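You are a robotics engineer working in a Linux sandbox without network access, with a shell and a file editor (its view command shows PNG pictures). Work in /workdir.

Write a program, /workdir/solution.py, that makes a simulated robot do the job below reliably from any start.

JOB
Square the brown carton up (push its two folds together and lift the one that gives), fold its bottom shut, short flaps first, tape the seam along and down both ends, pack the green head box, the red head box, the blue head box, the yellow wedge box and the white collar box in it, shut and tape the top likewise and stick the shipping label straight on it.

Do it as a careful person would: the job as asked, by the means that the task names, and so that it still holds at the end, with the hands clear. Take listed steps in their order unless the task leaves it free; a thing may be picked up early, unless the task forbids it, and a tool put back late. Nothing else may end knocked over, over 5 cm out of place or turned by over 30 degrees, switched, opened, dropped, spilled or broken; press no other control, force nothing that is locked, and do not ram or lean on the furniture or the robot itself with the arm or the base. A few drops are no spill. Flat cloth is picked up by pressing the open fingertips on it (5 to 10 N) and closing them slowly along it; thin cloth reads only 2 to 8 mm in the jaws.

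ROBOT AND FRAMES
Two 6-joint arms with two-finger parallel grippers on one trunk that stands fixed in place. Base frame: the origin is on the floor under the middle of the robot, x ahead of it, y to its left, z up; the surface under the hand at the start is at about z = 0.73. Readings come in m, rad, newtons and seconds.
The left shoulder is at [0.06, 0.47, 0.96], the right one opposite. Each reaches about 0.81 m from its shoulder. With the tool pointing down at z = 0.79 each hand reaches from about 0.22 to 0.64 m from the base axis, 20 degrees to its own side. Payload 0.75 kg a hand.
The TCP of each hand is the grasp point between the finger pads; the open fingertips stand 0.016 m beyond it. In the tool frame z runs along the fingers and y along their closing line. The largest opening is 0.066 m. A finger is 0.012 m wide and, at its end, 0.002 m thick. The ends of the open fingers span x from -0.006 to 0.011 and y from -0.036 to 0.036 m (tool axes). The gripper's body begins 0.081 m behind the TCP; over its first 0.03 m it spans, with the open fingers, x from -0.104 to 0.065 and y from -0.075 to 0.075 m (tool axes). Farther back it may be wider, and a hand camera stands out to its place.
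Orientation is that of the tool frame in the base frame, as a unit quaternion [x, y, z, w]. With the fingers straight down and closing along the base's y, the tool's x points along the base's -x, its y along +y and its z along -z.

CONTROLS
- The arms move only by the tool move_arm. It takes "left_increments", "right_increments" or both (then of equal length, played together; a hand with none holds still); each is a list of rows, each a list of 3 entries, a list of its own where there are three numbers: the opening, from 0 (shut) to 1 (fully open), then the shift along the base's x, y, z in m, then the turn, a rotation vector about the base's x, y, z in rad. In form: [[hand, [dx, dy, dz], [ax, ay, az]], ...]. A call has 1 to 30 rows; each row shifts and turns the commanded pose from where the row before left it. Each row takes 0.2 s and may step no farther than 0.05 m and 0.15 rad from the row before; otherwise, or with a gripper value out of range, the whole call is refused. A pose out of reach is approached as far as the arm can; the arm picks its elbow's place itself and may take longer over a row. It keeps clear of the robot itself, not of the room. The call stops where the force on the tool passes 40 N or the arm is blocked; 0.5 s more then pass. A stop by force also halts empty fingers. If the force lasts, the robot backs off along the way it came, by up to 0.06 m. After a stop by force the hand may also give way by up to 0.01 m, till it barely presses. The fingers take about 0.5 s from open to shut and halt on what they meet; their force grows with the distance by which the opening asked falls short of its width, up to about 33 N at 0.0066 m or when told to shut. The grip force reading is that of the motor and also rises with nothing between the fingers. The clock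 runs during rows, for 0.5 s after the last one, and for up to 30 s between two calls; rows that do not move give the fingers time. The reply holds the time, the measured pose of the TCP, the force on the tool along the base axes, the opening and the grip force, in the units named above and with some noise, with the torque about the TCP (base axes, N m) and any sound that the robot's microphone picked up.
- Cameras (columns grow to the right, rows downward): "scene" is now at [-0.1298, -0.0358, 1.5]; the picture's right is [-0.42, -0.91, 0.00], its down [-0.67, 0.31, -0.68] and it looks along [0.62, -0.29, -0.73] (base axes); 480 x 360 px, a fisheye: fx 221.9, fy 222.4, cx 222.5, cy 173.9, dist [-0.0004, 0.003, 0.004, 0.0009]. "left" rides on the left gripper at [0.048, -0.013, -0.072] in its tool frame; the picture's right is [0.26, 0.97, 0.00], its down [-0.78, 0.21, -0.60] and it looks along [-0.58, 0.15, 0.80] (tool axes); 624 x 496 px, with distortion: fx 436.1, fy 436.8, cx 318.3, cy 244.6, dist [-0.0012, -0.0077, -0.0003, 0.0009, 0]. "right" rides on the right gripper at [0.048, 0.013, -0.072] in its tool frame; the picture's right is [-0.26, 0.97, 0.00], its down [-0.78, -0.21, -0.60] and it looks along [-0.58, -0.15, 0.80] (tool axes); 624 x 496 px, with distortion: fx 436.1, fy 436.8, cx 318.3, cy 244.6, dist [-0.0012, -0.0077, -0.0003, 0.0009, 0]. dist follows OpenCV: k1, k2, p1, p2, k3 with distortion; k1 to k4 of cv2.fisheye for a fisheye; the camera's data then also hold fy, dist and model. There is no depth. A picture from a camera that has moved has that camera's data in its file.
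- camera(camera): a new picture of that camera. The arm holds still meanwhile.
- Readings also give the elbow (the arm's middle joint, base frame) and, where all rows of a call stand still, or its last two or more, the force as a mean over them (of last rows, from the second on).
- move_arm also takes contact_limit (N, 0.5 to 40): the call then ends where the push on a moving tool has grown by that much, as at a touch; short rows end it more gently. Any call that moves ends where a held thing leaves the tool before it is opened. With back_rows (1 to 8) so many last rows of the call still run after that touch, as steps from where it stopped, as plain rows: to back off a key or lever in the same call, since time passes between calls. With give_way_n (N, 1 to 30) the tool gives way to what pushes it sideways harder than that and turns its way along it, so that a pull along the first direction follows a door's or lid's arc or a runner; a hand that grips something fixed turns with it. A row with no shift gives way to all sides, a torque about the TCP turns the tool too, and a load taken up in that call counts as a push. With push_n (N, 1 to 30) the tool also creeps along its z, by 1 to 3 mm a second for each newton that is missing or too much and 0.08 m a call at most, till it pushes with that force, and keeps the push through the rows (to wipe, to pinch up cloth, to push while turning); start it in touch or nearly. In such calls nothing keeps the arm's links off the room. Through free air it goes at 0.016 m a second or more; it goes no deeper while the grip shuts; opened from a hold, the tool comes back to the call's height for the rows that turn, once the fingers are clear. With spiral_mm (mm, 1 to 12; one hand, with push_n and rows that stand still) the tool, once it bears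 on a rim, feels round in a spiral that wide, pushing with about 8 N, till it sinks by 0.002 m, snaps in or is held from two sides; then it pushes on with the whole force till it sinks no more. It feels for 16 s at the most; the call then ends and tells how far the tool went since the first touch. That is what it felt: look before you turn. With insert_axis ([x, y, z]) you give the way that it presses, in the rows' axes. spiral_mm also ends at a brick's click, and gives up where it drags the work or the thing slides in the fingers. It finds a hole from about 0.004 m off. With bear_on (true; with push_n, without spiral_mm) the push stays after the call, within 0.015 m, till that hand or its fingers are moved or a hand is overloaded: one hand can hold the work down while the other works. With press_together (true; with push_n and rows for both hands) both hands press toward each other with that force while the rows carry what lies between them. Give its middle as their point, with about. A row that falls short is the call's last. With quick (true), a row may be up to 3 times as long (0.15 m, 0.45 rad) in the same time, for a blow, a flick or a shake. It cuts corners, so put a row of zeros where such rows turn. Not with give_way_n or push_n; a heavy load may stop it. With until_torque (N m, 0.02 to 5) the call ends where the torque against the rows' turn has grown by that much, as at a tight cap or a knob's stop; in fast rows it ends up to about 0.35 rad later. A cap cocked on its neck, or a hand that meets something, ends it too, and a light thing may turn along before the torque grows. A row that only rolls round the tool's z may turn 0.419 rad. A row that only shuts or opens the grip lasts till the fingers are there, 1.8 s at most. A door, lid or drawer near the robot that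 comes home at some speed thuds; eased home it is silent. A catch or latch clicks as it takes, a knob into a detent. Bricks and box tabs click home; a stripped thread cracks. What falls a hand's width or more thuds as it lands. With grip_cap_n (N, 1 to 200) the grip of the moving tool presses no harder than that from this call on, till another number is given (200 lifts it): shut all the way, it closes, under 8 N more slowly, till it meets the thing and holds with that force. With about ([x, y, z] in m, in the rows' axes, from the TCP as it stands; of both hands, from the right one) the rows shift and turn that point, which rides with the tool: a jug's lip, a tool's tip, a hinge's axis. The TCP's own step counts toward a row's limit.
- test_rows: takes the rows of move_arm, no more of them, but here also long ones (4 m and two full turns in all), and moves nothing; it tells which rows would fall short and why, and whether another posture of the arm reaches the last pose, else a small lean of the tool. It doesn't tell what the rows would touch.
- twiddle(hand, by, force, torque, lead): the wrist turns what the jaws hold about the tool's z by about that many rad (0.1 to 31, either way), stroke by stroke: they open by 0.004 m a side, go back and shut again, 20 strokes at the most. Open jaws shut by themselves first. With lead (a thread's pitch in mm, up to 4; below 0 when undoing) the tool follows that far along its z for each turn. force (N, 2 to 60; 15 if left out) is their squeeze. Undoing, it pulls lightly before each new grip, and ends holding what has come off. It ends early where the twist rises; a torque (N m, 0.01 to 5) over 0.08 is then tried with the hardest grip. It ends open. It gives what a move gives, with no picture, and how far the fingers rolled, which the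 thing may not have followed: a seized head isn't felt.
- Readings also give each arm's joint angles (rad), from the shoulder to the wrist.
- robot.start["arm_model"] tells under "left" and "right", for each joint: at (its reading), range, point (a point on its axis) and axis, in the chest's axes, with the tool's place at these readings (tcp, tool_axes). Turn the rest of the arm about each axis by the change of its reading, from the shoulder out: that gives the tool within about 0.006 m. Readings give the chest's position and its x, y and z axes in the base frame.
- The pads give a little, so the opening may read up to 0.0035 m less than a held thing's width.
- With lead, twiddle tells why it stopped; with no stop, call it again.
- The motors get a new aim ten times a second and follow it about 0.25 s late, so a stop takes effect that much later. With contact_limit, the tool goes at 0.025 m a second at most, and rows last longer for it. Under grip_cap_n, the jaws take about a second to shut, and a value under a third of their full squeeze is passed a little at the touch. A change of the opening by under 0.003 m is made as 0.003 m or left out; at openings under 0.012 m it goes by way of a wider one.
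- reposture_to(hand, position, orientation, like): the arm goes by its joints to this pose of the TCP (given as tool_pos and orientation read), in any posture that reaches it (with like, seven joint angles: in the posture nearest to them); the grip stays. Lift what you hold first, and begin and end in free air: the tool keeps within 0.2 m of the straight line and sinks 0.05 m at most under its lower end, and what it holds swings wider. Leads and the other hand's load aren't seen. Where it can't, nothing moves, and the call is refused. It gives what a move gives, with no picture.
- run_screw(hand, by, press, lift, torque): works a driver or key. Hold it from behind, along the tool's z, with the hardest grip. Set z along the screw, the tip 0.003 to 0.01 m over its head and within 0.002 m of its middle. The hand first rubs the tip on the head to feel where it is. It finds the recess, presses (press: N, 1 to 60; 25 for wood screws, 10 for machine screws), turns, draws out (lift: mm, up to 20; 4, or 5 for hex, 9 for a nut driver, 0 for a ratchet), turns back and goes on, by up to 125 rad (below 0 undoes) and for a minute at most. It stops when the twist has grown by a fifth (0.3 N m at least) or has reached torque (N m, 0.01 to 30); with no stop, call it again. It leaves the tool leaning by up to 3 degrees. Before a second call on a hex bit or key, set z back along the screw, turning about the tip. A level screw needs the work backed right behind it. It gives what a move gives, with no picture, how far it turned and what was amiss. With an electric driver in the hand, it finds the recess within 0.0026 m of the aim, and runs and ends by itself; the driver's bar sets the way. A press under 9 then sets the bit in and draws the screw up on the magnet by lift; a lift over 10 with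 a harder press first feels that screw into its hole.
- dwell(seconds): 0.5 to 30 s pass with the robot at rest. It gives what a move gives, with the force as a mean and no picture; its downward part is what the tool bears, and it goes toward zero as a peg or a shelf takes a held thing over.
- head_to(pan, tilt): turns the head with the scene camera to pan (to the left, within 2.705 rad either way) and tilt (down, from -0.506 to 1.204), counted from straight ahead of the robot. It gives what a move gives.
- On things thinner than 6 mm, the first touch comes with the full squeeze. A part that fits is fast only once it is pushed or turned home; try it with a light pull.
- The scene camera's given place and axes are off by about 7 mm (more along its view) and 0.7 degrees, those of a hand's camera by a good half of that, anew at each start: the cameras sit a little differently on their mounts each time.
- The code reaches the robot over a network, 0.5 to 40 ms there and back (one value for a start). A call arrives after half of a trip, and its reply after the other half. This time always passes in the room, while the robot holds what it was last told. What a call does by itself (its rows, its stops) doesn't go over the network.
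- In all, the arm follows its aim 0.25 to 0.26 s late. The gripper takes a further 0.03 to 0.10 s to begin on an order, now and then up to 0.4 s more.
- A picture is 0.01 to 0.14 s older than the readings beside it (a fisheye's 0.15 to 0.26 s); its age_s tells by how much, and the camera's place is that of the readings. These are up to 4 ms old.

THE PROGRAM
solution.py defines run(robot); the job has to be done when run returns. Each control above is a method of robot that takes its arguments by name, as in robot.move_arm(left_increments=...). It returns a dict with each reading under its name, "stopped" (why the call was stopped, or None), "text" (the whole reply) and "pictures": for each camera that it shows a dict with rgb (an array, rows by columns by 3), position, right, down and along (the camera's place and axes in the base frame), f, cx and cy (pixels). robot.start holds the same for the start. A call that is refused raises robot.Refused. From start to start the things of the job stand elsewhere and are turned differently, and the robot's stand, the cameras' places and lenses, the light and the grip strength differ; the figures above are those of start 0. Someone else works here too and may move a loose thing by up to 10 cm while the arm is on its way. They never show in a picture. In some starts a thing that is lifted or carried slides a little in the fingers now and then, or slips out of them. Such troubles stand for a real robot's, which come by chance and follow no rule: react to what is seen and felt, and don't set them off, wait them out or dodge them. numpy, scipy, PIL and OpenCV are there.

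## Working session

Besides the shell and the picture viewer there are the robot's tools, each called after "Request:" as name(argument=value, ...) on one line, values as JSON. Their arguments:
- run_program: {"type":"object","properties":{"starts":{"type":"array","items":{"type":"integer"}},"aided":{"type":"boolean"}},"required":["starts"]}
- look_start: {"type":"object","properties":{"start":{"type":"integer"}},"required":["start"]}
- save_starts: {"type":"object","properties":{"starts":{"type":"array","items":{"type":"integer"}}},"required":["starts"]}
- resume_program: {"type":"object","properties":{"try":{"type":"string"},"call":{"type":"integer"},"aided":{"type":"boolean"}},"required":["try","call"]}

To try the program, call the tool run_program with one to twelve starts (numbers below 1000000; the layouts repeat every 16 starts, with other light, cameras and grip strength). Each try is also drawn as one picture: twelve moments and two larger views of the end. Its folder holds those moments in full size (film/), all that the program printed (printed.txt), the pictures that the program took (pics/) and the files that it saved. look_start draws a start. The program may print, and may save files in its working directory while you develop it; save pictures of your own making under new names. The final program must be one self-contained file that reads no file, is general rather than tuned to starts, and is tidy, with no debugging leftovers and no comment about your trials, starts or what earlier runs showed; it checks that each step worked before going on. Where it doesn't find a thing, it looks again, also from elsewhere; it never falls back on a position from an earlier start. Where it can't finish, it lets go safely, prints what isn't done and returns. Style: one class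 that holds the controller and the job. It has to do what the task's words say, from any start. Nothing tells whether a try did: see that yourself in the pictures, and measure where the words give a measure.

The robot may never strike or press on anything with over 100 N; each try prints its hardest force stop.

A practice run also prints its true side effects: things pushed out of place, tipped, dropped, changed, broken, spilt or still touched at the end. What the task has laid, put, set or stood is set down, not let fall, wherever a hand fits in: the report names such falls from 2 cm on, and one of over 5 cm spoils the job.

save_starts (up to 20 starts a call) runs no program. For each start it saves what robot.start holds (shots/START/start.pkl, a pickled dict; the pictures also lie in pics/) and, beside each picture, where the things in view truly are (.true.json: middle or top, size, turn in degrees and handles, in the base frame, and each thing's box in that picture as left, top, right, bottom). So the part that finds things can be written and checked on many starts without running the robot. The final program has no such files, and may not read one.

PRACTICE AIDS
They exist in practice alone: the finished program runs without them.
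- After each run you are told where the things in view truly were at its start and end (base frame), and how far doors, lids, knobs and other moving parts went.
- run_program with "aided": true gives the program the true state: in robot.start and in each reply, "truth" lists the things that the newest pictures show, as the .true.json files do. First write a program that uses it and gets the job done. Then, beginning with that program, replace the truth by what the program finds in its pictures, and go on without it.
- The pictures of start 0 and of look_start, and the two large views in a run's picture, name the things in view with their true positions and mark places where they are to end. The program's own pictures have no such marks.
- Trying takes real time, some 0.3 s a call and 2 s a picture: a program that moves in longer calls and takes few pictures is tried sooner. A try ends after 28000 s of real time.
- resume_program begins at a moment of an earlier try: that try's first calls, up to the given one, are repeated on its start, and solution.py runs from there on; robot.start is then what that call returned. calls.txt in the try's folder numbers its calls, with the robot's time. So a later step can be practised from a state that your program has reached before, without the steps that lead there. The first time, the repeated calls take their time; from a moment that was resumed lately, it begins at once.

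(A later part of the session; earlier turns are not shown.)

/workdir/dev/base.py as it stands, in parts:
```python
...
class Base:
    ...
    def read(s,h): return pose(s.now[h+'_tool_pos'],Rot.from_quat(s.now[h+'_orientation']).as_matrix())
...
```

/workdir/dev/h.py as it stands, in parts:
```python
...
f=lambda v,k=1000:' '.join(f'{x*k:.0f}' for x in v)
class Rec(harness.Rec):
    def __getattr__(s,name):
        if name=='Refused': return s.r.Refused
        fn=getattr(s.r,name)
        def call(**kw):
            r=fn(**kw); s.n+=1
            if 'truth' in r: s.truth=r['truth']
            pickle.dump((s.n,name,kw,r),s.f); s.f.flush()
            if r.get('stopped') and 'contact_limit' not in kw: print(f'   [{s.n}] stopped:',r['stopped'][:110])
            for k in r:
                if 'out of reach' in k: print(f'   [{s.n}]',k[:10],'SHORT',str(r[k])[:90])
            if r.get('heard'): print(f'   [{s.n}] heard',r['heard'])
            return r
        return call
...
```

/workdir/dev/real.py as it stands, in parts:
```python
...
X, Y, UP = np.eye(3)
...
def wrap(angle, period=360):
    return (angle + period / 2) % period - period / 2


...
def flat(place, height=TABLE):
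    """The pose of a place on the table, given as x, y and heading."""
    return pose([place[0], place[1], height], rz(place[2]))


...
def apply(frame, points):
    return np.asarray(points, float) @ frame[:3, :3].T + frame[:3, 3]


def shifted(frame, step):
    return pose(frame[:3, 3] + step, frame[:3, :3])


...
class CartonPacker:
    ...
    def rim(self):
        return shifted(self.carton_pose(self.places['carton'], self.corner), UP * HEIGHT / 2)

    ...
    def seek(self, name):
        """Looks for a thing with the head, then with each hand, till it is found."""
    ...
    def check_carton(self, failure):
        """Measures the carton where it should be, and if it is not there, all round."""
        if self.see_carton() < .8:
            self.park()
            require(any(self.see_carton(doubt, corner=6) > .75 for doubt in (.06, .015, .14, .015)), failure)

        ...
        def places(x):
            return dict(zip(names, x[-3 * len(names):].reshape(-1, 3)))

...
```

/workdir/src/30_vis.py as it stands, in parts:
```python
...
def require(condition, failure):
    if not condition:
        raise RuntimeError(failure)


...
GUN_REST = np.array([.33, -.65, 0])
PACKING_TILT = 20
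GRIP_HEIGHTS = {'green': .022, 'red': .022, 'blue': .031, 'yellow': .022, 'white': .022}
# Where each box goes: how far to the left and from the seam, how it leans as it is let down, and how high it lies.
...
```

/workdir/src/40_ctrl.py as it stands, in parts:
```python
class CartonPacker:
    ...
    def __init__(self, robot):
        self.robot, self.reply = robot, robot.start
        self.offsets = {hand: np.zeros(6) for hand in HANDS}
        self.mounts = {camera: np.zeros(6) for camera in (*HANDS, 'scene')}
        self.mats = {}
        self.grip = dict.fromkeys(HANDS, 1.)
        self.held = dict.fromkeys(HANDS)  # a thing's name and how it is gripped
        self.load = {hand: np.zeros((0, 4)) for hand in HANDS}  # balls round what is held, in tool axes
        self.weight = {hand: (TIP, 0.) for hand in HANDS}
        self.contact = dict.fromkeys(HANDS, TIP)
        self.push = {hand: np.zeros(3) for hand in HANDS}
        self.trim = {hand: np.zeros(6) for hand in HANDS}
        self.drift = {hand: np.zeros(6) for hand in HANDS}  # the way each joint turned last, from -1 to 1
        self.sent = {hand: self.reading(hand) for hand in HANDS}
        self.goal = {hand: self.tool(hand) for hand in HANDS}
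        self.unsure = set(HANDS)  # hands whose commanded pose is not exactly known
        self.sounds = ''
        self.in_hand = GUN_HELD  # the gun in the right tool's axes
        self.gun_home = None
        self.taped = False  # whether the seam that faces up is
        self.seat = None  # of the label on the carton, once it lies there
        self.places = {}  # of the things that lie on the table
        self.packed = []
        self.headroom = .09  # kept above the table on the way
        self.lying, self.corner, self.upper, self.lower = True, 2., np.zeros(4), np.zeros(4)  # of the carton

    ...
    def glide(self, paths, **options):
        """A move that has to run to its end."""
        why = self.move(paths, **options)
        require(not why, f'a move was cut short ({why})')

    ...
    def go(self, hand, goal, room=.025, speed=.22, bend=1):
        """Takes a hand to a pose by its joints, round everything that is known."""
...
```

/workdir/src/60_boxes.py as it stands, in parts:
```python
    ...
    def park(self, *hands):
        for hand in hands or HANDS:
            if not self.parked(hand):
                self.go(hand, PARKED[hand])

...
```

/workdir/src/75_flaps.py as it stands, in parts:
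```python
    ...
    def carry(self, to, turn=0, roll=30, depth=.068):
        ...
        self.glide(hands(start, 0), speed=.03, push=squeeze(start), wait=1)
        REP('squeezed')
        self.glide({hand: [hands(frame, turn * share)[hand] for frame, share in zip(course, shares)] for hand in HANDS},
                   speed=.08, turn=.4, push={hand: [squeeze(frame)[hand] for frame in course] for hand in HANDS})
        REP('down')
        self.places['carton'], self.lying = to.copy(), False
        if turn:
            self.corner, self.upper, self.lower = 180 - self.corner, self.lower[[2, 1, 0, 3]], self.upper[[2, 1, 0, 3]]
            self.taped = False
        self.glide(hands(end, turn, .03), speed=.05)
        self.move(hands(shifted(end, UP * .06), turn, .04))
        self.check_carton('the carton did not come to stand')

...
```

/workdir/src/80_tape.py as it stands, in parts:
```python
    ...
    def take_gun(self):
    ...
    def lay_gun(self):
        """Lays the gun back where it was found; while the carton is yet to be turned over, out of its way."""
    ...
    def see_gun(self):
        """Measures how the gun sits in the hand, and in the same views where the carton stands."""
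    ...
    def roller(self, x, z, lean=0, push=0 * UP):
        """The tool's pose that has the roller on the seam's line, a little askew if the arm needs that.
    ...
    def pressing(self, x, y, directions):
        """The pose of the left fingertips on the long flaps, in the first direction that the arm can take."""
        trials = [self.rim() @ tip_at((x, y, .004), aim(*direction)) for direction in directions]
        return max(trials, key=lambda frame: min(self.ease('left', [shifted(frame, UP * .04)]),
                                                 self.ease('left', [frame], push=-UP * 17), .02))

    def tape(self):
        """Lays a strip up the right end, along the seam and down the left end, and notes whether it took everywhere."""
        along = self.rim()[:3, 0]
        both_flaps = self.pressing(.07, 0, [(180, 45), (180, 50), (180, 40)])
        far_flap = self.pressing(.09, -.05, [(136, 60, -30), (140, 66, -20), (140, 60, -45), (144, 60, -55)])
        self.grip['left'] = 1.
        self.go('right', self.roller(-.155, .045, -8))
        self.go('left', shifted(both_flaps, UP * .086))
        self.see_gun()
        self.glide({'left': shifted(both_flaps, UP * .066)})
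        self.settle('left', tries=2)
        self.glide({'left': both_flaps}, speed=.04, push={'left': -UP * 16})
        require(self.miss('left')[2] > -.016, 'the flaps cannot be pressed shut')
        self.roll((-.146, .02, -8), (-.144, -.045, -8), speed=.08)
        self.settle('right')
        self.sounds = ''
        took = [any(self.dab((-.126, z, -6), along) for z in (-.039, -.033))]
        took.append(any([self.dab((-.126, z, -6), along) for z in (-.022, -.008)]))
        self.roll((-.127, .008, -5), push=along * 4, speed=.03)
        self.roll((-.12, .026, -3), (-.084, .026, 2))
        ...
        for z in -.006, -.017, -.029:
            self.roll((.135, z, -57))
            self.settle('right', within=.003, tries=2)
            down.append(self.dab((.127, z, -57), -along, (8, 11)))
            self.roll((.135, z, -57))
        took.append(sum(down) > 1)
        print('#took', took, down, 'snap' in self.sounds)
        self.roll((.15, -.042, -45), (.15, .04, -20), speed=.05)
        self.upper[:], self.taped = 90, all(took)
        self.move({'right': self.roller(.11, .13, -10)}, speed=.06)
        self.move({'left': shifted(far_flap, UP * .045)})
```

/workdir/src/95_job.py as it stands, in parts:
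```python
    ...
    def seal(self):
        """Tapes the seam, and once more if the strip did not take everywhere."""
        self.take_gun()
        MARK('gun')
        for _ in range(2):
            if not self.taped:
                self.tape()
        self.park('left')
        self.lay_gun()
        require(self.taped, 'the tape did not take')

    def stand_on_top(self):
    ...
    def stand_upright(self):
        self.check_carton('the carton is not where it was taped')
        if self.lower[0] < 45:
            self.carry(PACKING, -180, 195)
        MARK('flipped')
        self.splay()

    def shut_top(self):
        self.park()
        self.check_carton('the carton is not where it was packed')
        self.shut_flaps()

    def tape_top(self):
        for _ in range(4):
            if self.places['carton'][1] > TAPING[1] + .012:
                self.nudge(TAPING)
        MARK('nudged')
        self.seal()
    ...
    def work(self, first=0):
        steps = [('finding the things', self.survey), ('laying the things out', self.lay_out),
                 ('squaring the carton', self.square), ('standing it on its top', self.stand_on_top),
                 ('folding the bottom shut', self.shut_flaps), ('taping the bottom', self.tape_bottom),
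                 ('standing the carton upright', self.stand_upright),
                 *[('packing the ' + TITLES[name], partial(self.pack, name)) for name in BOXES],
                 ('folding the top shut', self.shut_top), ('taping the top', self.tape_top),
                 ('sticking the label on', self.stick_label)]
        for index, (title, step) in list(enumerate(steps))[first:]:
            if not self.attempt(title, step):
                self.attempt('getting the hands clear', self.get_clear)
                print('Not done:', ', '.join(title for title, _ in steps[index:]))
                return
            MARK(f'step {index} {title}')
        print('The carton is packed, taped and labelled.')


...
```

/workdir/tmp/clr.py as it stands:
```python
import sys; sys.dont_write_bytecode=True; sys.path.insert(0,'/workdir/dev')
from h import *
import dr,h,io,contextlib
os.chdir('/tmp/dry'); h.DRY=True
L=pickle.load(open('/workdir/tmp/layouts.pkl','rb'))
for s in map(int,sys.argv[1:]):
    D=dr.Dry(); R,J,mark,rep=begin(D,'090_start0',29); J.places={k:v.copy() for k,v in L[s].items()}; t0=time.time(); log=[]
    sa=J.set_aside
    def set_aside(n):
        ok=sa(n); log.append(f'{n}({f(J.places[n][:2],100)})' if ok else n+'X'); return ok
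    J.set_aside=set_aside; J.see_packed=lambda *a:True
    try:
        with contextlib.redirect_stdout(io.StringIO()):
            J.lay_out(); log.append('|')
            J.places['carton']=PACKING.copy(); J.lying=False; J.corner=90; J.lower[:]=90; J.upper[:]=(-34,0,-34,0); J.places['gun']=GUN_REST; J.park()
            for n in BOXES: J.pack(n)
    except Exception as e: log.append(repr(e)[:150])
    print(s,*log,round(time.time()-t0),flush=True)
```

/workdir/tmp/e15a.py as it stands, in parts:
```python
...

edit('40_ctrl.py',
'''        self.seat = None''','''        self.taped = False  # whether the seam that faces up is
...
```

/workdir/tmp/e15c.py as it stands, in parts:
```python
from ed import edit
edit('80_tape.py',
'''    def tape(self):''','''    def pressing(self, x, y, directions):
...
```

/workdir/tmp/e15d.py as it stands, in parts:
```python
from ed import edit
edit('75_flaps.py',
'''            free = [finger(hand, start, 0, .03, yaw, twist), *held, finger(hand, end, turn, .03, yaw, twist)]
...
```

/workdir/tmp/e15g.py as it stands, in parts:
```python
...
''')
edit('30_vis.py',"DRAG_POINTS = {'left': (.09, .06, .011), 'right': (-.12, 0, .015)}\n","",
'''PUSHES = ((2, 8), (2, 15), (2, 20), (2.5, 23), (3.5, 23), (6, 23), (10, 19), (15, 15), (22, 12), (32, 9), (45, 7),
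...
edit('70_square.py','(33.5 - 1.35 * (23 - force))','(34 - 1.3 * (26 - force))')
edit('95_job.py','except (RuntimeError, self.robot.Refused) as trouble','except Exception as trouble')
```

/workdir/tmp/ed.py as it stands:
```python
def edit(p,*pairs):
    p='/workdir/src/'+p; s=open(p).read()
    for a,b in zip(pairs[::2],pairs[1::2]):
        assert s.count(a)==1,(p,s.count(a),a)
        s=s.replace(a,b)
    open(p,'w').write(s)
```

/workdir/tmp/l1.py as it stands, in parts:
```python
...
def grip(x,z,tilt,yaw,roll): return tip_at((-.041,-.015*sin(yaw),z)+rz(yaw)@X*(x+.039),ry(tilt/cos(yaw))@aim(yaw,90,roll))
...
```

```bash
cd /workdir/tmp; python3 - <<'E'
from ed import edit
edit('80_tape.py','''        along = self.rim()[:3, 0]
        both_flaps = self.pressing(.07, 0, [(180, 45), (180, 50), (180, 40)])
        far_flap = self.pressing(.09, -.05, [(136, 60, -30), (140, 66, -20), (140, 60, -45), (144, 60, -55)])
        self.grip['left'] = 1.
        self.go('right', self.roller(-.155, .045, -8))
        self.go('left', shifted(both_flaps, UP * .086))
        self.see_gun()
        self.glide({'left': shifted(both_flaps, UP * .066)})
''','''        self.grip['left'] = 1.
        self.go('right', self.roller(-.155, .045, -8))
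        self.go('left', shifted(self.pressing(*ON_BOTH_FLAPS), UP * .086))
        self.see_gun()
        along, both_flaps, far_flap = self.rim()[:3, 0], self.pressing(*ON_BOTH_FLAPS), self.pressing(*ON_FAR_FLAP)
        self.glide({'left': shifted(both_flaps, UP * .066)})
''','''and notes whether it took everywhere."""''','''and notes where it took."""''',
'''        self.upper[:], self.taped = 90, all(took)
''','''        self.upper[:], self.taped = 90, self.taped | took
''')
edit('30_vis.py','''PACKING_TILT = 20
''','''# Where the left fingertips hold the carton down for the tape, and the directions from which they may do so.
ON_BOTH_FLAPS = .07, 0, [(180, 45), (180, 50), (180, 40)]
ON_FAR_FLAP = .09, -.05, [(136, 60, -30), (140, 66, -20), (140, 60, -45), (144, 60, -55)]
PACKING_TILT = 20
''')
edit('40_ctrl.py','''        self.taped = False  # whether the seam that faces up is
''','''        self.taped = np.zeros(6, bool)  # for each stretch of the seam that faces up
''')
edit('75_flaps.py','''            self.taped = False
''','''            self.taped[:] = False
''')
edit('95_job.py','''        self.take_gun()
        MARK('gun')
        for _ in range(2):
            if not self.taped:
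                self.tape()
        self.park('left')
        self.lay_gun()
        require(self.taped, 'the tape did not take')
''','''        if self.taped.all():
            return
        self.take_gun()
        MARK('gun')
        for _ in range(2):
            if not self.taped.all():
                self.tape()
        self.park('left')
        self.lay_gun()
        require(self.taped.all(), 'the tape did not take')
''','''        self.check_carton('the carton is not where it was taped')

    def get_clear''','''        self.check_carton('the carton is not where it was taped')

    def put_gun_back(self):
        """Sees to it that the gun lies as it was found."""
        for _ in range(3):
            self.park('right')
            self.seek('gun')
            now, home = (apply(flat(place), (.09, 0, 0)) for place in (self.places['gun'], self.gun_home))
            print('#gun', (now - home).round(3), round(wrap(self.places['gun'][2] - self.gun_home[2])))
            if np.linalg.norm(now - home) < .04 and abs(wrap(self.places['gun'][2] - self.gun_home[2])) < 22:
                return
            self.take_gun()
            self.lay_gun()
        raise RuntimeError('the tape gun does not lie where it was found')

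    def get_clear''','''                 ('sticking the label on', self.stick_label)]''','''                 ('sticking the label on', self.stick_label), ('putting the tape gun back', self.put_gun_back)]''')
E
cd ..; ./mk.sh; python3 - <<'E'
s=open('dev/h.py').read()
s=s.replace("            r=fn(**kw); s.n+=1\n","            r=fn(**kw); s.n+=1\n            if r.get('time_s',0)>LIMIT: print('FAILED time limit'); raise Enough()\n",1)
s=s.replace("class Rec(harness.Rec):","LIMIT=1500\nclass Enough(BaseException): pass\nclass Rec(harness.Rec):",1)
s=s.replace("R.n=n\n","R.n=n\n        if np.ndim(J.taped)==0: J.taped=np.full(6,bool(J.taped))\n",1)
open('dev/h.py','w').write(s)
s=open('solution.py').read().replace("except Exception as e","except BaseException as e").replace("' '*10+","' '*2600+"); open('solution.py','w').write(s)
E
python3 dev/dr.py | tail -12 | cut -c1-200; python3 tmp/clr.py 0 5 10 2>&1 | tail -12 | cut -c1-200; grep -v '^$' src/60_boxes.py
```

```text
#gap 6 -3 ['attempt:1998', 'pack:1752']
#gap 7 -13 ['attempt:1998', 'pack:1752']
#gap 5 -4 ['attempt:1998', 'pack:1752']
#gap 4 -6 ['attempt:1998', 'pack:1752']
#gap -11 32 ['start_long_flaps:1520', 'reach_flaps:1485']
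#nudge left 50 9
#nudge right 28 11
#took [True, True, True, True, True, True] [True, True, True] False
#way right 0 -90 -0.034 1.0
#gap 77 -14 ['lay_label:1845', 'take_label:1827']
#gun [0. 0. 0.] 0
tight work:2014/attempt:1998/tape_top:1940/seal:1907/tape:1698 left 0.09 [ 50.  65.  48.  61.  64. -69.]
0 red(28 24) yellow(56 29) | 2
5 yellow(38 21) white(28 26) red(58 26) | 3
10 green(40 19) red(28 24) blue(50 26) white(58 16) | 3
    # Finding everything.
    def parked(self, hand):
        return np.linalg.norm(difference(self.goal[hand], PARKED[hand])) < .02
    def park(self, *hands):
        for hand in hands or HANDS:
            if not self.parked(hand):
                self.go(hand, PARKED[hand])
    def survey(self):
        """Finds the things, and learns from them how the arms and the cameras truly stand."""
        self.park()
        self.reply = self.robot.head_to(**HEAD)
        taken = [(self.look('scene'), self.reply)]
        for hand, (middle, directions) in SURVEY.items():
            for direction in directions:
                self.go(hand, eye_at(hand, [*middle, TABLE], .36, aim(*direction)))
                taken.append((self.look(hand), self.reply))
            self.park(hand)
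        views, latest = [view for view, _ in taken], self.reply
        for camera in (*HANDS, 'scene'):
            self.mats[camera] = mat_colour([view for view in views if view['camera'] == camera])
        for view, self.reply in taken:
            self.classify(view)
        self.reply = latest
        for name in ('carton', *BOXES):
            place = next((place for view in views if (place := self.spot(view, name)) is not None), None)
            if place is not None:
                self.places[name] = place
        require('carton' in self.places, 'the carton is not to be seen')
        require(np.median(self.calibrate(views)) > 60, 'the cameras do not agree on where the things are')
        self.headroom = .04
        view = self.look('scene')
        for name in TITLES:
            if name in self.places and self.refind(view, name):
                continue
            self.places[name] = self.spot(view, name)
            if self.places[name] is None:
                del self.places[name]
                self.seek(name)
    # The small boxes. A grip is the tool's pose in the axes of a box, from the middle of its underside.
    @staticmethod
    def approach(hand, place, grip, lean=0):
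        """The poses from which a hand looks at a box, comes down on it and grips it."""
        grasp = flat(place) @ pose(UP * (.015 + .0003 * abs(lean)), rx(lean)) @ pose(-UP * .015) @ grip
        return [eye_at(hand, apply(flat(place), UP * .015), .2, grasp[:3, :3]), shifted(grasp, UP * .045), grasp]
    def grips(self, name, place, obstacles, shapes, least=0.):
        """The ways to take a box by its long sides, the best first; a shape is a hand, tilt, lean, shift and height."""
        found = []
        for toward, (hand, tilt, lean, shift, height) in product((0, 180), shapes):
            grip = turned(rz(toward)) @ pose((shift, 0, height), aim(0, tilt))
            ease = self.ease(hand, self.approach(hand, place, grip, lean), obstacles, BOXES[name][1] + .022)
            if ease > least:
                flaws = abs(tilt - PACKING_TILT) / 500 + abs(lean) / 70 + abs(shift) * 4 + .15 * (hand == 'right')
                found.append((flaws - min(ease, .2), hand, grip, lean))
        return [way[1:] for way in sorted(found, key=lambda way: way[0])]
    def packing_grips(self, name, place, least=0.):
        shapes = [(hand, PACKING_TILT, 0, s * (LANES[name][0] - HAND_LANE), GRIP_HEIGHTS[name]) for hand, s in SIDE.items()]
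        return self.grips(name, place, [*self.obstacles(name, 'carton'), OPEN_CARTON], shapes, least)
    def pick(self, name, choose):
        """Takes a box up from the table by the first of the ways that choose(place) gives; returns the hand or None."""
        length, width, height = BOXES[name]
        for _ in range(6):
            expected = self.places[name]
            way = next(iter(choose(expected)), None)
            if way is None:
                return None
            hand, grip, lean = way
            self.park(OTHER[hand])
            self.grip[hand] = 1.
            self.go(hand, self.approach(hand, expected, grip, lean)[0])
            if not self.refind(self.look(hand), name):
                self.seek(name)
                continue
            place = self.places[name]
            place[2] = expected[2] + wrap(place[2] - expected[2], 180)
            if np.linalg.norm(place[:2] - expected[:2]) > .015 or abs(place[2] - expected[2]) > 12:
                continue
            _, above, grasp = self.approach(hand, place, grip, lean)
            self.grip[hand] = min((width + .024) / JAW, 1.)
            self.glide({hand: above})
            self.settle(hand, tries=2)
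            if not self.move({hand: grasp}, speed=.08):
                self.settle(hand, tries=3)
                self.jaws(hand, 0)
                if abs(self.width(hand) - width) < .006:
                    self.held[hand] = name, grip, self.places.pop(name)
                    self.weight[hand] = (apply(inverse(grip), UP * height / 2), BOX_WEIGHTS[name])
                    self.load[hand] = np.array([[*apply(inverse(grip), (x, 0, height / 2)), .025]
                                                for x in (.015 - length / 2, 0, length / 2 - .015)])
                    self.glide({hand: shifted(grasp, UP * .055)}, speed=.1)
                    return hand
                self.jaws(hand, width + .024)
            self.glide({hand: above})
        raise RuntimeError(f'the {TITLES[name]} could not be picked up')
    def let_go(self, hand, opening):
        self.held[hand], self.weight[hand], self.load[hand] = None, (TIP, 0.), np.zeros((0, 4))
        self.jaws(hand, opening)
    def in_the_way(self, name):
        length, width, _ = BOXES[name]
        edge = [(x * length, y * width, 0) for x in (-.5, 0, .5) for y in (-.5, .5)]
        return distances(apply(flat(self.places[name]), edge), WORK_AREA).min() < 0
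    def free_places(self, name, place):
        """The places where a box would be clear of everything, the nearest first."""
        length, width, _ = BOXES[name]
        spares = np.mgrid[.23:.6:.025, -.49:.49:.025, -180:180:30].reshape(3, -1).T
        along = np.column_stack([np.cos(np.radians(spares[:, 2])), np.sin(np.radians(spares[:, 2])), 0 * spares[:, 2]])
        spines = [spares * [1, 1, 0] + UP * (TABLE + .005) + along * (length - width) * k for k in (-.5, 0, .5)]
        spares = spares[np.all([(distances(points, self.obstacles(name)) > .055) & (distances(points, WORK_AREA) > .035)
                                for points in spines], axis=0)]
        return spares[np.argsort(np.hypot(*(spares - place)[:, :2].T) + np.abs(wrap(spares[:, 2] - place[2])) / 3000)]
    def spare_place(self, name, spares, hand, grip):
        """The first of the places where a hand can set a box down so that it can be packed from there."""
        others = self.obstacles(name)
        for spare in spares[np.linalg.norm(spares[:, :2] - SHOULDER[hand][:2], axis=1) < .7]:
            if (self.ease(hand, self.approach(hand, spare, grip), others, BOXES[name][1] + .022) > .1
                    and self.packing_grips(name, spare, .1)):
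                return spare
        return None
    def ways_aside(self, name, place):
        spares = self.free_places(name, place)
        shapes = product(HANDS, (20, 0, 30, 40, 50, -15, -30), (0, -10, 10, -20, 20), (0, -.018), [.026])
        ways = self.grips(name, place, self.obstacles(name, self.lying and 'carton'), shapes)[:20]
        return (way for way in ways if self.spare_place(name, spares, *way[:2]) is not None)
    def review(self):
        """Looks whether the boxes still lie where they did."""
        view = self.look('scene')
        for name in BOXES:
            if name in self.places:
                self.refind(view, name)
    def set_down(self, hand):
        """Sets the box in a hand on a free place, or else back where it came from."""
        name, grip, place = self.held[hand]
        self.review()
        spare = self.spare_place(name, self.free_places(name, place), hand, grip)
        spare = place if spare is None else spare
        down = flat(spare) @ grip
        self.go(hand, shifted(down, UP * .055), room=.012)
        self.glide({hand: shifted(down, UP * .012)}, speed=.1)
        self.settle(hand, within=.004, tries=1)
        self.glide({hand: shifted(down, -UP * .002)}, speed=.04)
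        self.let_go(hand, BOXES[name][1] + .024)
        self.places[name] = spare
        self.glide({hand: shifted(down, UP * .06)})
    def set_aside(self, name):
        """Moves a box to a better place; tells whether there was a way to."""
        hand = self.pick(name, lambda place: self.ways_aside(name, place))
        if hand:
            self.set_down(hand)
        return bool(hand)
    def free_up(self, name):
        """Moves a box to a better place, or else the nearest box that can be moved."""
        lying = [other for other in BOXES if other in self.places]
        lying.sort(key=lambda other: np.linalg.norm((self.places[other] - self.places[name])[:2]))
        return any(self.set_aside(other) for other in lying[:3])
    def clear_work_area(self):
        for _ in range(4):
            for name in sorted(BOXES, key=lambda name: -self.places[name][1]):
                if self.in_the_way(name):
                    self.free_up(name)
            self.park()
            self.review()
            if not any(map(self.in_the_way, BOXES)):
                return
        raise RuntimeError('the work area could not be cleared')
```

Request:
run_program(starts=[16,17,18,19,20,21,24,25,26,27,28,29], aided=true)

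```text
start 16: the program ran to its end; ended at 1004 s after 555 calls; force stops 3, the hardest at 40 N; side effects: none; picture: runs/096_start16/film.png
truly, at the start (base frame, m): brown carton middle [0.355, -0.14, 0.732], turned -90.0 degrees; green head box middle [0.464, 0.138, 0.745], turned -101.0 degrees; brown carton inside top [0.313, -0.14, 0.808], turned -90.0 degrees; red head box middle [0.269, 0.167, 0.746], turned -108.0 degrees; blue head box middle [0.437, 0.229, 0.747], turned -171.0 degrees; yellow wedge box middle [0.625, 0.069, 0.745], turned 177.0 degrees; white collar box middle [0.55, 0.196, 0.744], turned 11.0 degrees; shipping label middle [0.585, -0.045, 0.805], turned -90.0 degrees; brown carton left wall middle [0.355, -0.105, 0.738], turned to 2.0 degrees (shut 90.0, open 0.0); brown carton left bottom flap middle [0.273, -0.105, 0.738], turned to 0.0 degrees (shut 90.0, open 0.0); brown carton front bottom flap middle [0.269, -0.14, 0.732], turned to 0.0 degrees (shut 90.0, open 0.0); brown carton left top flap middle [0.437, -0.105, 0.738], turned to 0.0 degrees (shut 90.0, open 0.0); brown carton back wall middle [0.355, -0.29, 0.741], turned to 178.0 degrees (shut 90.0, open 0.0); brown carton front top flap middle [0.441, -0.14, 0.732], turned to 0.0 degrees (shut 90.0, open 0.0); brown carton back bottom flap middle [0.269, -0.29, 0.741], turned to 0.0 degrees (shut 90.0, open 0.0); brown carton back top flap middle [0.441, -0.29, 0.741], turned to 0.0 degrees (shut 90.0, open 0.0)
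truly, at the end (base frame, m): brown carton middle [0.444, -0.227, 0.78], turned -83.0 degrees; shipping label middle [0.397, -0.236, 0.83], turned 5.0 degrees; red tape gun middle [0.417, -0.551, 0.759], turned 10.0 degrees
truly, parts that move: brown carton left wall turns from 90 (shut) to 0 (open) degrees: 2 at the start, 2 to 135.1 on the way, 87.5 at the end; brown carton left bottom flap turns from 90 (shut) to 0 (open) degrees: 0 at the start, 0 to 159 on the way, 89.7 at the end; brown carton front bottom flap turns from 90 (shut) to 0 (open) degrees: 0 at the start, -3 to 90.4 on the way, 90 at the end; brown carton left top flap turns from 90 (shut) to 0 (open) degrees: 0 at the start, 0 to 101.4 on the way, 90 at the end; brown carton back wall turns from 90 (shut) to 0 (open) degrees: 178 at the start, 45 to 178 on the way, 92.5 at the end; brown carton front top flap turns from 90 (shut) to 0 (open) degrees: 0 at the start, -58.4 to 90.6 on the way, 90.3 at the end; brown carton back bottom flap turns from 90 (shut) to 0 (open) degrees: 0 at the start, 0 to 90.6 on the way, 90 at the end; brown carton back top flap turns from 90 (shut) to 0 (open) degrees: 0 at the start, -71.4 to 90.4 on the way, 90.1 at the end
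                                                                                                                                                                                                                                                                                                                                                                                                                                                                                                                                                                                                                                                                                                                                                                                                                                                                                                                                                                                                                                                                                                                                                                                                                                                                                                                                                                                                                                                                                                                                                                                                                                                                                                                                                                                                                                                                                                                                                                                                                                                                                                                                                                                                                                                                                                                                                                                                                                                                                                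                                                                                                  .

start 17: the program ran to its end; ended at 604 s after 306 calls; force stops 0; side effects: none; picture: runs/096_start17/film.png
truly, at the start (base frame, m): brown carton middle [0.399, -0.112, 0.732], turned -81.0 degrees; green head box middle [0.565, 0.11, 0.745], turned -137.0 degrees; brown carton inside top [0.357, -0.118, 0.808], turned -81.0 degrees; red head box middle [0.257, 0.096, 0.746], turned 177.0 degrees; blue head box middle [0.283, 0.256, 0.747], turned -116.0 degrees; yellow wedge box middle [0.432, 0.091, 0.745], turned -81.0 degrees; white collar box middle [0.49, 0.265, 0.744], turned -105.0 degrees; shipping label middle [0.575, -0.041, 0.805], turned -110.0 degrees; brown carton left bottom flap middle [0.312, -0.09, 0.738], turned to 0.0 degrees (shut 90.0, open 0.0); brown carton front bottom flap middle [0.314, -0.125, 0.732], turned to 0.0 degrees (shut 90.0, open 0.0); brown carton left wall middle [0.393, -0.077, 0.738], turned to 2.0 degrees (shut 90.0, open 0.0); brown carton back bottom flap middle [0.338, -0.273, 0.741], turned to 0.0 degrees (shut 90.0, open 0.0); brown carton left top flap middle [0.475, -0.064, 0.738], turned to 0.0 degrees (shut 90.0, open 0.0); brown carton back wall middle [0.423, -0.26, 0.741], turned to 178.0 degrees (shut 90.0, open 0.0); brown carton front top flap middle [0.484, -0.098, 0.732], turned to 0.0 degrees (shut 90.0, open 0.0); brown carton back top flap middle [0.508, -0.246, 0.741], turned to 0.0 degrees (shut 90.0, open 0.0)
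truly, at the end (base frame, m): brown carton middle [0.279, 0.066, 0.854], turned -119.0 degrees; green head box middle [0.551, 0.11, 0.745], turned 151.0 degrees; red head box middle [0.397, 0.186, 0.746], turned -180.0 degrees
truly, parts that move: brown carton left bottom flap turns from 90 (shut) to 0 (open) degrees: 0 at the start, 0 to 118.2 on the way, 70.9 at the end; brown carton front bottom flap turns from 90 (shut) to 0 (open) degrees: 0 at the start, -6.5 to 2.9 on the way, 1.4 at the end; brown carton left wall turns from 90 (shut) to 0 (open) degrees: 2 at the start, 2 to 135.1 on the way, 90.7 at the end; brown carton back bottom flap turns from 90 (shut) to 0 (open) degrees: 0 at the start, 0 to 2.8 on the way, 1.4 at the end; brown carton left top flap turns from 90 (shut) to 0 (open) degrees: 0 at the start, 0 to 0.9 on the way, 0.9 at the end; brown carton back wall turns from 90 (shut) to 0 (open) degrees: 178 at the start, 45 to 178 on the way, 89.3 at the end; brown carton front top flap turns from 90 (shut) to 0 (open) degrees: 0 at the start, -0.9 to 1 on the way, -0.5 at the end; brown carton back top flap turns from 90 (shut) to 0 (open) degrees: 0 at the start, -0.4 to 3.3 on the way, 1.2 at the end
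                                                                                                                                                                                                                                                                                                                                                                                                                                                                                                                                                                                                                                                                                                                                                                                                                                                                                                                                                                                                                                                                                                                                                                                                                                                                                                                                                                                                                                                                                                                                                                                                                                                                                                                                                                                                                                                                                                                                                                                                                                                                                                                                                                                                                                                                                                                                                                                                                                                                                                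                                                                                                  .

start 18: the program ran to its end; ended at 808 s after 452 calls; force stops 0; side effects: none; picture: runs/096_start18/film.png
truly, at the start (base frame, m): brown carton middle [0.359, -0.201, 0.732], turned -106.0 degrees; green head box middle [0.277, -0.02, 0.745], turned -10.0 degrees; brown carton inside top [0.318, -0.19, 0.808], turned -106.0 degrees; red head box middle [0.249, 0.096, 0.746], turned 74.0 degrees; blue head box middle [0.425, 0.232, 0.747], turned 42.0 degrees; yellow wedge box middle [0.349, 0.128, 0.745], turned 24.0 degrees; white collar box middle [0.393, 0.036, 0.744], turned -47.0 degrees; shipping label middle [0.579, -0.057, 0.805], turned -120.0 degrees; brown carton left wall middle [0.368, -0.167, 0.738], turned to 2.0 degrees (shut 90.0, open 0.0); brown carton back wall middle [0.318, -0.345, 0.741], turned to 178.0 degrees (shut 90.0, open 0.0); brown carton left bottom flap middle [0.289, -0.145, 0.738], turned to 0.0 degrees (shut 90.0, open 0.0); brown carton front bottom flap middle [0.276, -0.178, 0.732], turned to 0.0 degrees (shut 90.0, open 0.0); brown carton left top flap middle [0.448, -0.19, 0.738], turned to 0.0 degrees (shut 90.0, open 0.0); brown carton back bottom flap middle [0.235, -0.322, 0.741], turned to 0.0 degrees (shut 90.0, open 0.0); brown carton front top flap middle [0.442, -0.224, 0.732], turned to 0.0 degrees (shut 90.0, open 0.0); brown carton back top flap middle [0.401, -0.369, 0.741], turned to 0.0 degrees (shut 90.0, open 0.0)
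truly, at the end (base frame, m): brown carton middle [0.353, -0.108, 0.78], turned -85.0 degrees; red tape gun middle [0.419, -0.645, 0.759], turned -1.0 degrees
truly, parts that move: brown carton left wall turns from 90 (shut) to 0 (open) degrees: 2 at the start, 2 to 135 on the way, 90.8 at the end; brown carton back wall turns from 90 (shut) to 0 (open) degrees: 178 at the start, 45 to 178 on the way, 89.2 at the end; brown carton left bottom flap turns from 90 (shut) to 0 (open) degrees: 0 at the start, 0 to 158.5 on the way, 89.7 at the end; brown carton front bottom flap turns from 90 (shut) to 0 (open) degrees: 0 at the start, -3.4 to 90.8 on the way, 90 at the end; brown carton left top flap turns from 90 (shut) to 0 (open) degrees: 0 at the start, 0 to 105.9 on the way, 87.8 at the end; brown carton back bottom flap turns from 90 (shut) to 0 (open) degrees: 0 at the start, 0 to 90.8 on the way, 90 at the end; brown carton front top flap turns from 90 (shut) to 0 (open) degrees: 0 at the start, -57.1 to 90.6 on the way, 53.2 at the end; brown carton back top flap turns from 90 (shut) to 0 (open) degrees: 0 at the start, -69.6 to 90.3 on the way, 52.1 at the end
                                                                                                                                                                                                                                                                                                                                                                                                                                                                                                                                                                                                                                                                                                                                                                                                                                                                                                                                                                                                                                                                                                                                                                                                                                                        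                                                                                                                                                                                                                                                                                                                                                                                                                                                                                                                                                                                                                                                                                                                                                                                                                                                                                                                                                                                                                                                                                                                                                                                                                                                                                                                                          .

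start 19: the program ran to its end; ended at 809 s after 442 calls; force stops 0; side effects: none; picture: runs/096_start19/film.png
truly, at the start (base frame, m): green head box middle [0.254, 0.004, 0.745], turned 74.0 degrees; brown carton inside top [0.259, -0.173, 0.808], turned -97.0 degrees; red head box middle [0.273, 0.137, 0.746], turned 47.0 degrees; blue head box middle [0.414, 0.128, 0.747], turned 111.0 degrees; yellow wedge box middle [0.505, 0.055, 0.745], turned 75.0 degrees; white collar box middle [0.543, 0.177, 0.744], turned -119.0 degrees; shipping label middle [0.575, -0.07, 0.805], turned -121.0 degrees; brown carton front top flap middle [0.387, -0.188, 0.732], turned to 0.0 degrees (shut 90.0, open 0.0); brown carton left top flap middle [0.387, -0.153, 0.738], turned to 0.0 degrees (shut 90.0, open 0.0); brown carton back top flap middle [0.369, -0.337, 0.741], turned to 0.0 degrees (shut 90.0, open 0.0); brown carton left wall middle [0.305, -0.143, 0.738], turned to 2.0 degrees (shut 90.0, open 0.0); brown carton back wall middle [0.283, -0.327, 0.741], turned to 178.0 degrees (shut 90.0, open 0.0); brown carton left bottom flap middle [0.223, -0.133, 0.738], turned to 0.0 degrees (shut 90.0, open 0.0); brown carton back bottom flap middle [0.197, -0.317, 0.741], turned to 0.0 degrees (shut 90.0, open 0.0); label feeder middle [0.597, -0.084, 0.767], turned -121.0 degrees; carton leaflet middle [0.734, -0.436, 0.863], turned -92.0 degrees
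truly, at the end (base frame, m): brown carton middle [0.356, -0.103, 0.78], turned -86.0 degrees; red tape gun middle [0.446, -0.63, 0.759], turned 1.0 degrees
truly, parts that move: brown carton front top flap turns from 90 (shut) to 0 (open) degrees: 0 at the start, -63.2 to 90.5 on the way, 53.2 at the end; brown carton left top flap turns from 90 (shut) to 0 (open) degrees: 0 at the start, 0 to 102.9 on the way, 88.6 at the end; brown carton back top flap turns from 90 (shut) to 0 (open) degrees: 0 at the start, -69.3 to 90.4 on the way, 52.6 at the end; brown carton left wall turns from 90 (shut) to 0 (open) degrees: 2 at the start, 2 to 135.1 on the way, 91.9 at the end; brown carton back wall turns from 90 (shut) to 0 (open) degrees: 178 at the start, 45 to 178 on the way, 88.1 at the end; brown carton left bottom flap turns from 90 (shut) to 0 (open) degrees: 0 at the start, 0 to 159.2 on the way, 89.7 at the end; brown carton back bottom flap turns from 90 (shut) to 0 (open) degrees: 0 at the start, 0 to 90.6 on the way, 90 at the end; brown carton front bottom flap turns from 90 (shut) to 0 (open) degrees: 0 at the start, -4.9 to 90.7 on the way, 90 at the end
                                                                                                                                                                                                                                                                                                                                                                                                                                                                                                                                                                                                                                                                                                                                                                                                                                                                                                                                                                                                                                                                                                                                                                                                                                                        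                                                                                                                                                                                                                                                                                                                                                                                                                                                                                                                                                                                                                                                                                                                                                                                                                                                                                                                                                                                                                                                                                                                                                                                                                                                                                                                                          .

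start 20: the program ran to its end; ended at 680 s after 348 calls; force stops 0; side effects: none; picture: runs/096_start20/film.png
truly, at the start (base frame, m): brown carton middle [0.398, -0.289, 0.732], turned -117.0 degrees; green head box middle [0.53, 0.081, 0.745], turned -59.0 degrees; brown carton inside top [0.361, -0.27, 0.808], turned -117.0 degrees; red head box middle [0.414, 0.121, 0.746], turned -84.0 degrees; blue head box middle [0.274, -0.026, 0.747], turned 46.0 degrees; yellow wedge box middle [0.453, -0.068, 0.745], turned 75.0 degrees; white collar box middle [0.429, 0.236, 0.744], turned 114.0 degrees; shipping label middle [0.58, -0.177, 0.805], turned -99.0 degrees; brown carton front top flap middle [0.475, -0.328, 0.732], turned to 0.0 degrees (shut 90.0, open 0.0); brown carton left top flap middle [0.488, -0.295, 0.738], turned to 0.0 degrees (shut 90.0, open 0.0); brown carton left wall middle [0.414, -0.258, 0.738], turned to 2.0 degrees (shut 90.0, open 0.0); brown carton back top flap middle [0.407, -0.462, 0.741], turned to 0.0 degrees (shut 90.0, open 0.0); brown carton back wall middle [0.33, -0.422, 0.741], turned to 178.0 degrees (shut 90.0, open 0.0); brown carton left bottom flap middle [0.341, -0.22, 0.738], turned to 0.0 degrees (shut 90.0, open 0.0); brown carton front bottom flap middle [0.321, -0.25, 0.732], turned to 0.0 degrees (shut 90.0, open 0.0); brown carton back bottom flap middle [0.253, -0.383, 0.741], turned to 0.0 degrees (shut 90.0, open 0.0)
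truly, at the end (base frame, m): brown carton middle [0.21, -0.074, 0.854], turned -108.0 degrees; brown carton inside top [0.283, -0.098, 0.896], turned -108.0 degrees; shipping label middle [0.58, -0.177, 0.805], turned -99.0 degrees; red tape gun middle [0.441, -0.658, 0.759], turned 22.0 degrees
truly, parts that move: brown carton front top flap turns from 90 (shut) to 0 (open) degrees: 0 at the start, -0.7 to 7.7 on the way, 1.1 at the end; brown carton left top flap turns from 90 (shut) to 0 (open) degrees: 0 at the start, 0 to 0 on the way, 0 at the end; brown carton left wall turns from 90 (shut) to 0 (open) degrees: 2 at the start, 2 to 135.1 on the way, 89.4 at the end; brown carton back top flap turns from 90 (shut) to 0 (open) degrees: 0 at the start, -2.8 to 16.7 on the way, 5.3 at the end; brown carton back wall turns from 90 (shut) to 0 (open) degrees: 178 at the start, 45 to 178 on the way, 90.6 at the end; brown carton left bottom flap turns from 90 (shut) to 0 (open) degrees: 0 at the start, 0 to 157.5 on the way, 95.7 at the end; brown carton front bottom flap turns from 90 (shut) to 0 (open) degrees: 0 at the start, -1.4 to 90.5 on the way, 53.1 at the end; brown carton back bottom flap turns from 90 (shut) to 0 (open) degrees: 0 at the start, 0 to 90.5 on the way, 53.3 at the end
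                                                                                                                                                                                                                                                                                                                                                                                                                                                                                                                                                                                                                                                                                                                                                                                                                                                                                                                                                                                                                                                                                                                                                                                                                                                                                                                                                                                                                                                                                                                                                                                                                                                                                                                                                                                                                                                                                                                                                                                                                                                                                                                                                                                                                                                                                                                                                                                                                                                                                                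                                                                                                  .

start 21: the program ran to its end; ended at 465 s after 259 calls; force stops 0; side effects: none; picture: runs/096_start21/film.png
truly, at the start (base frame, m): green head box middle [0.533, 0.155, 0.745], turned -99.0 degrees; brown carton inside top [0.286, -0.221, 0.808], turned -66.0 degrees; red head box middle [0.471, 0.058, 0.746], turned -1.0 degrees; blue head box middle [0.446, 0.26, 0.747], turned -57.0 degrees; yellow wedge box middle [0.342, 0.164, 0.745], turned 123.0 degrees; white collar box middle [0.334, 0.063, 0.744], turned 112.0 degrees; shipping label middle [0.587, -0.112, 0.805], turned -70.0 degrees; brown carton back wall middle [0.386, -0.34, 0.741], turned to 178.0 degrees (shut 90.0, open 0.0); brown carton back top flap middle [0.465, -0.305, 0.741], turned to 0.0 degrees (shut 90.0, open 0.0); brown carton front top flap middle [0.404, -0.168, 0.732], turned to 0.0 degrees (shut 90.0, open 0.0); brown carton left wall middle [0.31, -0.171, 0.738], turned to 2.0 degrees (shut 90.0, open 0.0); brown carton left top flap middle [0.386, -0.138, 0.738], turned to 0.0 degrees (shut 90.0, open 0.0); brown carton back bottom flap middle [0.307, -0.376, 0.741], turned to 0.0 degrees (shut 90.0, open 0.0); brown carton left bottom flap middle [0.235, -0.205, 0.738], turned to 0.0 degrees (shut 90.0, open 0.0); label feeder middle [0.612, -0.103, 0.767], turned -70.0 degrees; red tape gun middle [0.485, -0.607, 0.759], turned 17.0 degrees
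truly, at the end (base frame, m): brown carton middle [0.305, 0.024, 0.854], turned -134.0 degrees; brown carton inside top [0.36, -0.029, 0.896], turned -134.0 degrees; shipping label middle [0.587, -0.112, 0.805], turned -70.0 degrees; red tape gun middle [0.485, -0.607, 0.759], turned 17.0 degrees
truly, parts that move: brown carton back wall turns from 90 (shut) to 0 (open) degrees: 178 at the start, 45 to 178 on the way, 92.6 at the end; brown carton back top flap turns from 90 (shut) to 0 (open) degrees: 0 at the start, -4.3 to 1.4 on the way, 0.9 at the end; brown carton front top flap turns from 90 (shut) to 0 (open) degrees: 0 at the start, -0.2 to 8.3 on the way, 1.6 at the end; brown carton left wall turns from 90 (shut) to 0 (open) degrees: 2 at the start, 2 to 135.1 on the way, 87.4 at the end; brown carton left top flap turns from 90 (shut) to 0 (open) degrees: 0 at the start, 0 to 0.4 on the way, 0.2 at the end; brown carton back bottom flap turns from 90 (shut) to 0 (open) degrees: 0 at the start, 0 to 49.7 on the way, 19.8 at the end; brown carton left bottom flap turns from 90 (shut) to 0 (open) degrees: 0 at the start, 0 to 159.6 on the way, 95.2 at the end; brown carton front bottom flap turns from 90 (shut) to 0 (open) degrees: 0 at the start, -6.6 to 85.5 on the way, 44 at the end
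                                                                                                                                                                                                                                                                                                                                                                                                                                                                                                                                                                                                                                                                                                                                                                                                                                                                                                                                                                                                                                                                                                                                                                                                                                                                                                                                                                                                                                                                                                                                                                                                                                                                                                                                                                                                                                                                                                                                                                                                                                                                                                                                                                                                                                                                                                                                                                                                                                                                                                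                                                                                                  .

start 24: the program ran to its end; ended at 484 s after 290 calls; force stops 1, the hardest at 42 N; side effects: none; picture: runs/096_start24/film.png
truly, at the start (base frame, m): brown carton middle [0.402, -0.188, 0.732], turned -89.0 degrees; green head box middle [0.259, -0.036, 0.745], turned -161.0 degrees; brown carton inside top [0.36, -0.188, 0.808], turned -89.0 degrees; red head box middle [0.386, 0.082, 0.746], turned 122.0 degrees; blue head box middle [0.439, -0.013, 0.747], turned -169.0 degrees; yellow wedge box middle [0.369, 0.233, 0.745], turned 162.0 degrees; white collar box middle [0.525, 0.169, 0.744], turned -179.0 degrees; shipping label middle [0.553, -0.187, 0.805], turned -88.0 degrees; brown carton left bottom flap middle [0.319, -0.153, 0.738], turned to 0.0 degrees (shut 90.0, open 0.0); brown carton front bottom flap middle [0.316, -0.189, 0.732], turned to 0.0 degrees (shut 90.0, open 0.0); brown carton left wall middle [0.402, -0.152, 0.738], turned to 2.0 degrees (shut 90.0, open 0.0); brown carton back bottom flap middle [0.318, -0.339, 0.741], turned to 0.0 degrees (shut 90.0, open 0.0); brown carton back wall middle [0.404, -0.337, 0.741], turned to 178.0 degrees (shut 90.0, open 0.0); brown carton left top flap middle [0.484, -0.151, 0.738], turned to 0.0 degrees (shut 90.0, open 0.0); brown carton front top flap middle [0.489, -0.187, 0.732], turned to 0.0 degrees (shut 90.0, open 0.0); brown carton back top flap middle [0.49, -0.336, 0.741], turned to 0.0 degrees (shut 90.0, open 0.0)
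truly, at the end (base frame, m): brown carton middle [0.397, -0.031, 0.854], turned -129.0 degrees; green head box middle [0.254, 0.254, 0.745], turned -120.0 degrees; red head box middle [0.456, 0.282, 0.746], turned 119.0 degrees; blue head box middle [0.53, 0.056, 0.747], turned 120.0 degrees; yellow wedge box middle [0.369, 0.233, 0.745], turned 162.0 degrees; white collar box middle [0.525, 0.169, 0.744], turned -179.0 degrees; red tape gun middle [0.418, -0.609, 0.759], turned 20.0 degrees
truly, parts that move: brown carton left bottom flap turns from 90 (shut) to 0 (open) degrees: 0 at the start, 0 to 158.4 on the way, 94.2 at the end; brown carton front bottom flap turns from 90 (shut) to 0 (open) degrees: 0 at the start, -1.6 to 90.5 on the way, 53.2 at the end; brown carton left wall turns from 90 (shut) to 0 (open) degrees: 2 at the start, 2 to 135.1 on the way, 88.5 at the end; brown carton back bottom flap turns from 90 (shut) to 0 (open) degrees: 0 at the start, 0 to 90.5 on the way, 53.4 at the end; brown carton back wall turns from 90 (shut) to 0 (open) degrees: 178 at the start, 45 to 178 on the way, 91.5 at the end; brown carton left top flap turns from 90 (shut) to 0 (open) degrees: 0 at the start, 0 to 0 on the way, 0 at the end; brown carton front top flap turns from 90 (shut) to 0 (open) degrees: 0 at the start, -6.8 to 1.5 on the way, -1.5 at the end; brown carton back top flap turns from 90 (shut) to 0 (open) degrees: 0 at the start, 0 to 9.3 on the way, 1.6 at the end
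                                                                                                                                                                                                                                                                                                                                                                                                                                                                                                                                                                                                                                                                                                                                                                                                                                                                                                                                                                                                                                                                                                                                                                                                                                                                                                                                                                                                                                                                                                                                                                                                                                                                                                                                                                                                                                                                                                                                                                                                                                                                                                                                                                                                                                                                                                                                                                                                                                                                                                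                                                                                                  .

start 25: the program ran to its end; ended at 1269 s after 670 calls; force stops 0; side effects: none; picture: runs/096_start25/film.png
truly, at the start (base frame, m): brown carton middle [0.305, -0.14, 0.732], turned -90.0 degrees; green head box middle [0.407, 0.183, 0.745], turned -96.0 degrees; brown carton inside top [0.263, -0.14, 0.808], turned -90.0 degrees; red head box middle [0.252, 0.174, 0.746], turned -108.0 degrees; blue head box middle [0.4, 0.28, 0.747], turned 20.0 degrees; yellow wedge box middle [0.289, 0.032, 0.745], turned -157.0 degrees; white collar box middle [0.554, 0.098, 0.744], turned -82.0 degrees; shipping label middle [0.535, -0.045, 0.805], turned -90.0 degrees; brown carton left wall middle [0.305, -0.105, 0.738], turned to 2.0 degrees (shut 90.0, open 0.0); brown carton left top flap middle [0.387, -0.105, 0.738], turned to 0.0 degrees (shut 90.0, open 0.0); brown carton front top flap middle [0.391, -0.14, 0.732], turned to 0.0 degrees (shut 90.0, open 0.0); brown carton left bottom flap middle [0.223, -0.105, 0.738], turned to 0.0 degrees (shut 90.0, open 0.0); brown carton back wall middle [0.305, -0.29, 0.741], turned to 178.0 degrees (shut 90.0, open 0.0); brown carton back top flap middle [0.391, -0.29, 0.741], turned to 0.0 degrees (shut 90.0, open 0.0); brown carton back bottom flap middle [0.219, -0.29, 0.741], turned to 0.0 degrees (shut 90.0, open 0.0); label feeder middle [0.561, -0.045, 0.767], turned -90.0 degrees
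truly, at the end (base frame, m): brown carton middle [0.387, -0.241, 0.78], turned -85.0 degrees; red tape gun middle [0.36, -0.544, 0.759], turned 22.0 degrees
truly, parts that move: brown carton left wall turns from 90 (shut) to 0 (open) degrees: 2 at the start, 2 to 135.1 on the way, 88.2 at the end; brown carton left top flap turns from 90 (shut) to 0 (open) degrees: 0 at the start, 0 to 106.9 on the way, 90 at the end; brown carton front top flap turns from 90 (shut) to 0 (open) degrees: 0 at the start, -58.7 to 90.8 on the way, 90.3 at the end; brown carton left bottom flap turns from 90 (shut) to 0 (open) degrees: 0 at the start, 0 to 159.4 on the way, 89.7 at the end; brown carton back wall turns from 90 (shut) to 0 (open) degrees: 178 at the start, 45 to 178 on the way, 91.8 at the end; brown carton back top flap turns from 90 (shut) to 0 (open) degrees: 0 at the start, -61.4 to 90.4 on the way, 90.3 at the end; brown carton back bottom flap turns from 90 (shut) to 0 (open) degrees: 0 at the start, -1.2 to 90.6 on the way, 90 at the end; brown carton front bottom flap turns from 90 (shut) to 0 (open) degrees: 0 at the start, -3 to 90.7 on the way, 90 at the end
                                                                                                                                                                                                                                                                                                                                                                                                                                                                                                                                                                                                                                                                                                                                                                                                                                                                                                                                                                                                                                                                                                                                                                                                                                                        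                                                                                                                                                                                                                                                                                                                                                                                                                                                                                                                                                                                                                                                                                                                                                                                                                                                                                                                                                                                                                                                                                                                                                                                                                                                                                                                                          .

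start 26: the program ran to its end; ended at 1076 s after 585 calls; force stops 0; side effects: none; picture: runs/096_start26/film.png
truly, at the start (base frame, m): brown carton middle [0.394, -0.141, 0.732], turned -110.0 degrees; green head box middle [0.35, 0.132, 0.745], turned 152.0 degrees; brown carton inside top [0.355, -0.127, 0.808], turned -110.0 degrees; red head box middle [0.233, 0.079, 0.746], turned 100.0 degrees; blue head box middle [0.433, 0.043, 0.747], turned -9.0 degrees; yellow wedge box middle [0.398, 0.31, 0.745], turned -114.0 degrees; white collar box middle [0.583, 0.162, 0.744], turned -91.0 degrees; shipping label middle [0.571, -0.013, 0.805], turned -126.0 degrees; brown carton left wall middle [0.406, -0.108, 0.738], turned to 2.0 degrees (shut 90.0, open 0.0); brown carton left bottom flap middle [0.329, -0.081, 0.738], turned to 0.0 degrees (shut 90.0, open 0.0); brown carton left top flap middle [0.484, -0.136, 0.738], turned to 0.0 degrees (shut 90.0, open 0.0); brown carton front bottom flap middle [0.313, -0.112, 0.732], turned to 0.0 degrees (shut 90.0, open 0.0); brown carton front top flap middle [0.476, -0.17, 0.732], turned to 0.0 degrees (shut 90.0, open 0.0); brown carton back wall middle [0.344, -0.283, 0.741], turned to 178.0 degrees (shut 90.0, open 0.0); brown carton back bottom flap middle [0.263, -0.254, 0.741], turned to 0.0 degrees (shut 90.0, open 0.0); brown carton back top flap middle [0.425, -0.312, 0.741], turned to 0.0 degrees (shut 90.0, open 0.0)
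truly, at the end (base frame, m): brown carton middle [0.372, -0.206, 0.78], turned -80.0 degrees; shipping label middle [0.326, -0.216, 0.83], turned -167.0 degrees; red tape gun middle [0.44, -0.571, 0.759], turned -11.0 degrees
truly, parts that move: brown carton left wall turns from 90 (shut) to 0 (open) degrees: 2 at the start, 2 to 135.1 on the way, 87.5 at the end; brown carton left bottom flap turns from 90 (shut) to 0 (open) degrees: 0 at the start, 0 to 159 on the way, 89.7 at the end; brown carton left top flap turns from 90 (shut) to 0 (open) degrees: 0 at the start, 0 to 105.1 on the way, 90 at the end; brown carton front bottom flap turns from 90 (shut) to 0 (open) degrees: 0 at the start, -4.3 to 90.5 on the way, 90 at the end; brown carton front top flap turns from 90 (shut) to 0 (open) degrees: 0 at the start, -60 to 90.7 on the way, 90.3 at the end; brown carton back wall turns from 90 (shut) to 0 (open) degrees: 178 at the start, 45 to 178 on the way, 92.5 at the end; brown carton back bottom flap turns from 90 (shut) to 0 (open) degrees: 0 at the start, -1.5 to 90.5 on the way, 90 at the end; brown carton back top flap turns from 90 (shut) to 0 (open) degrees: 0 at the start, -68.1 to 90.5 on the way, 90.1 at the end
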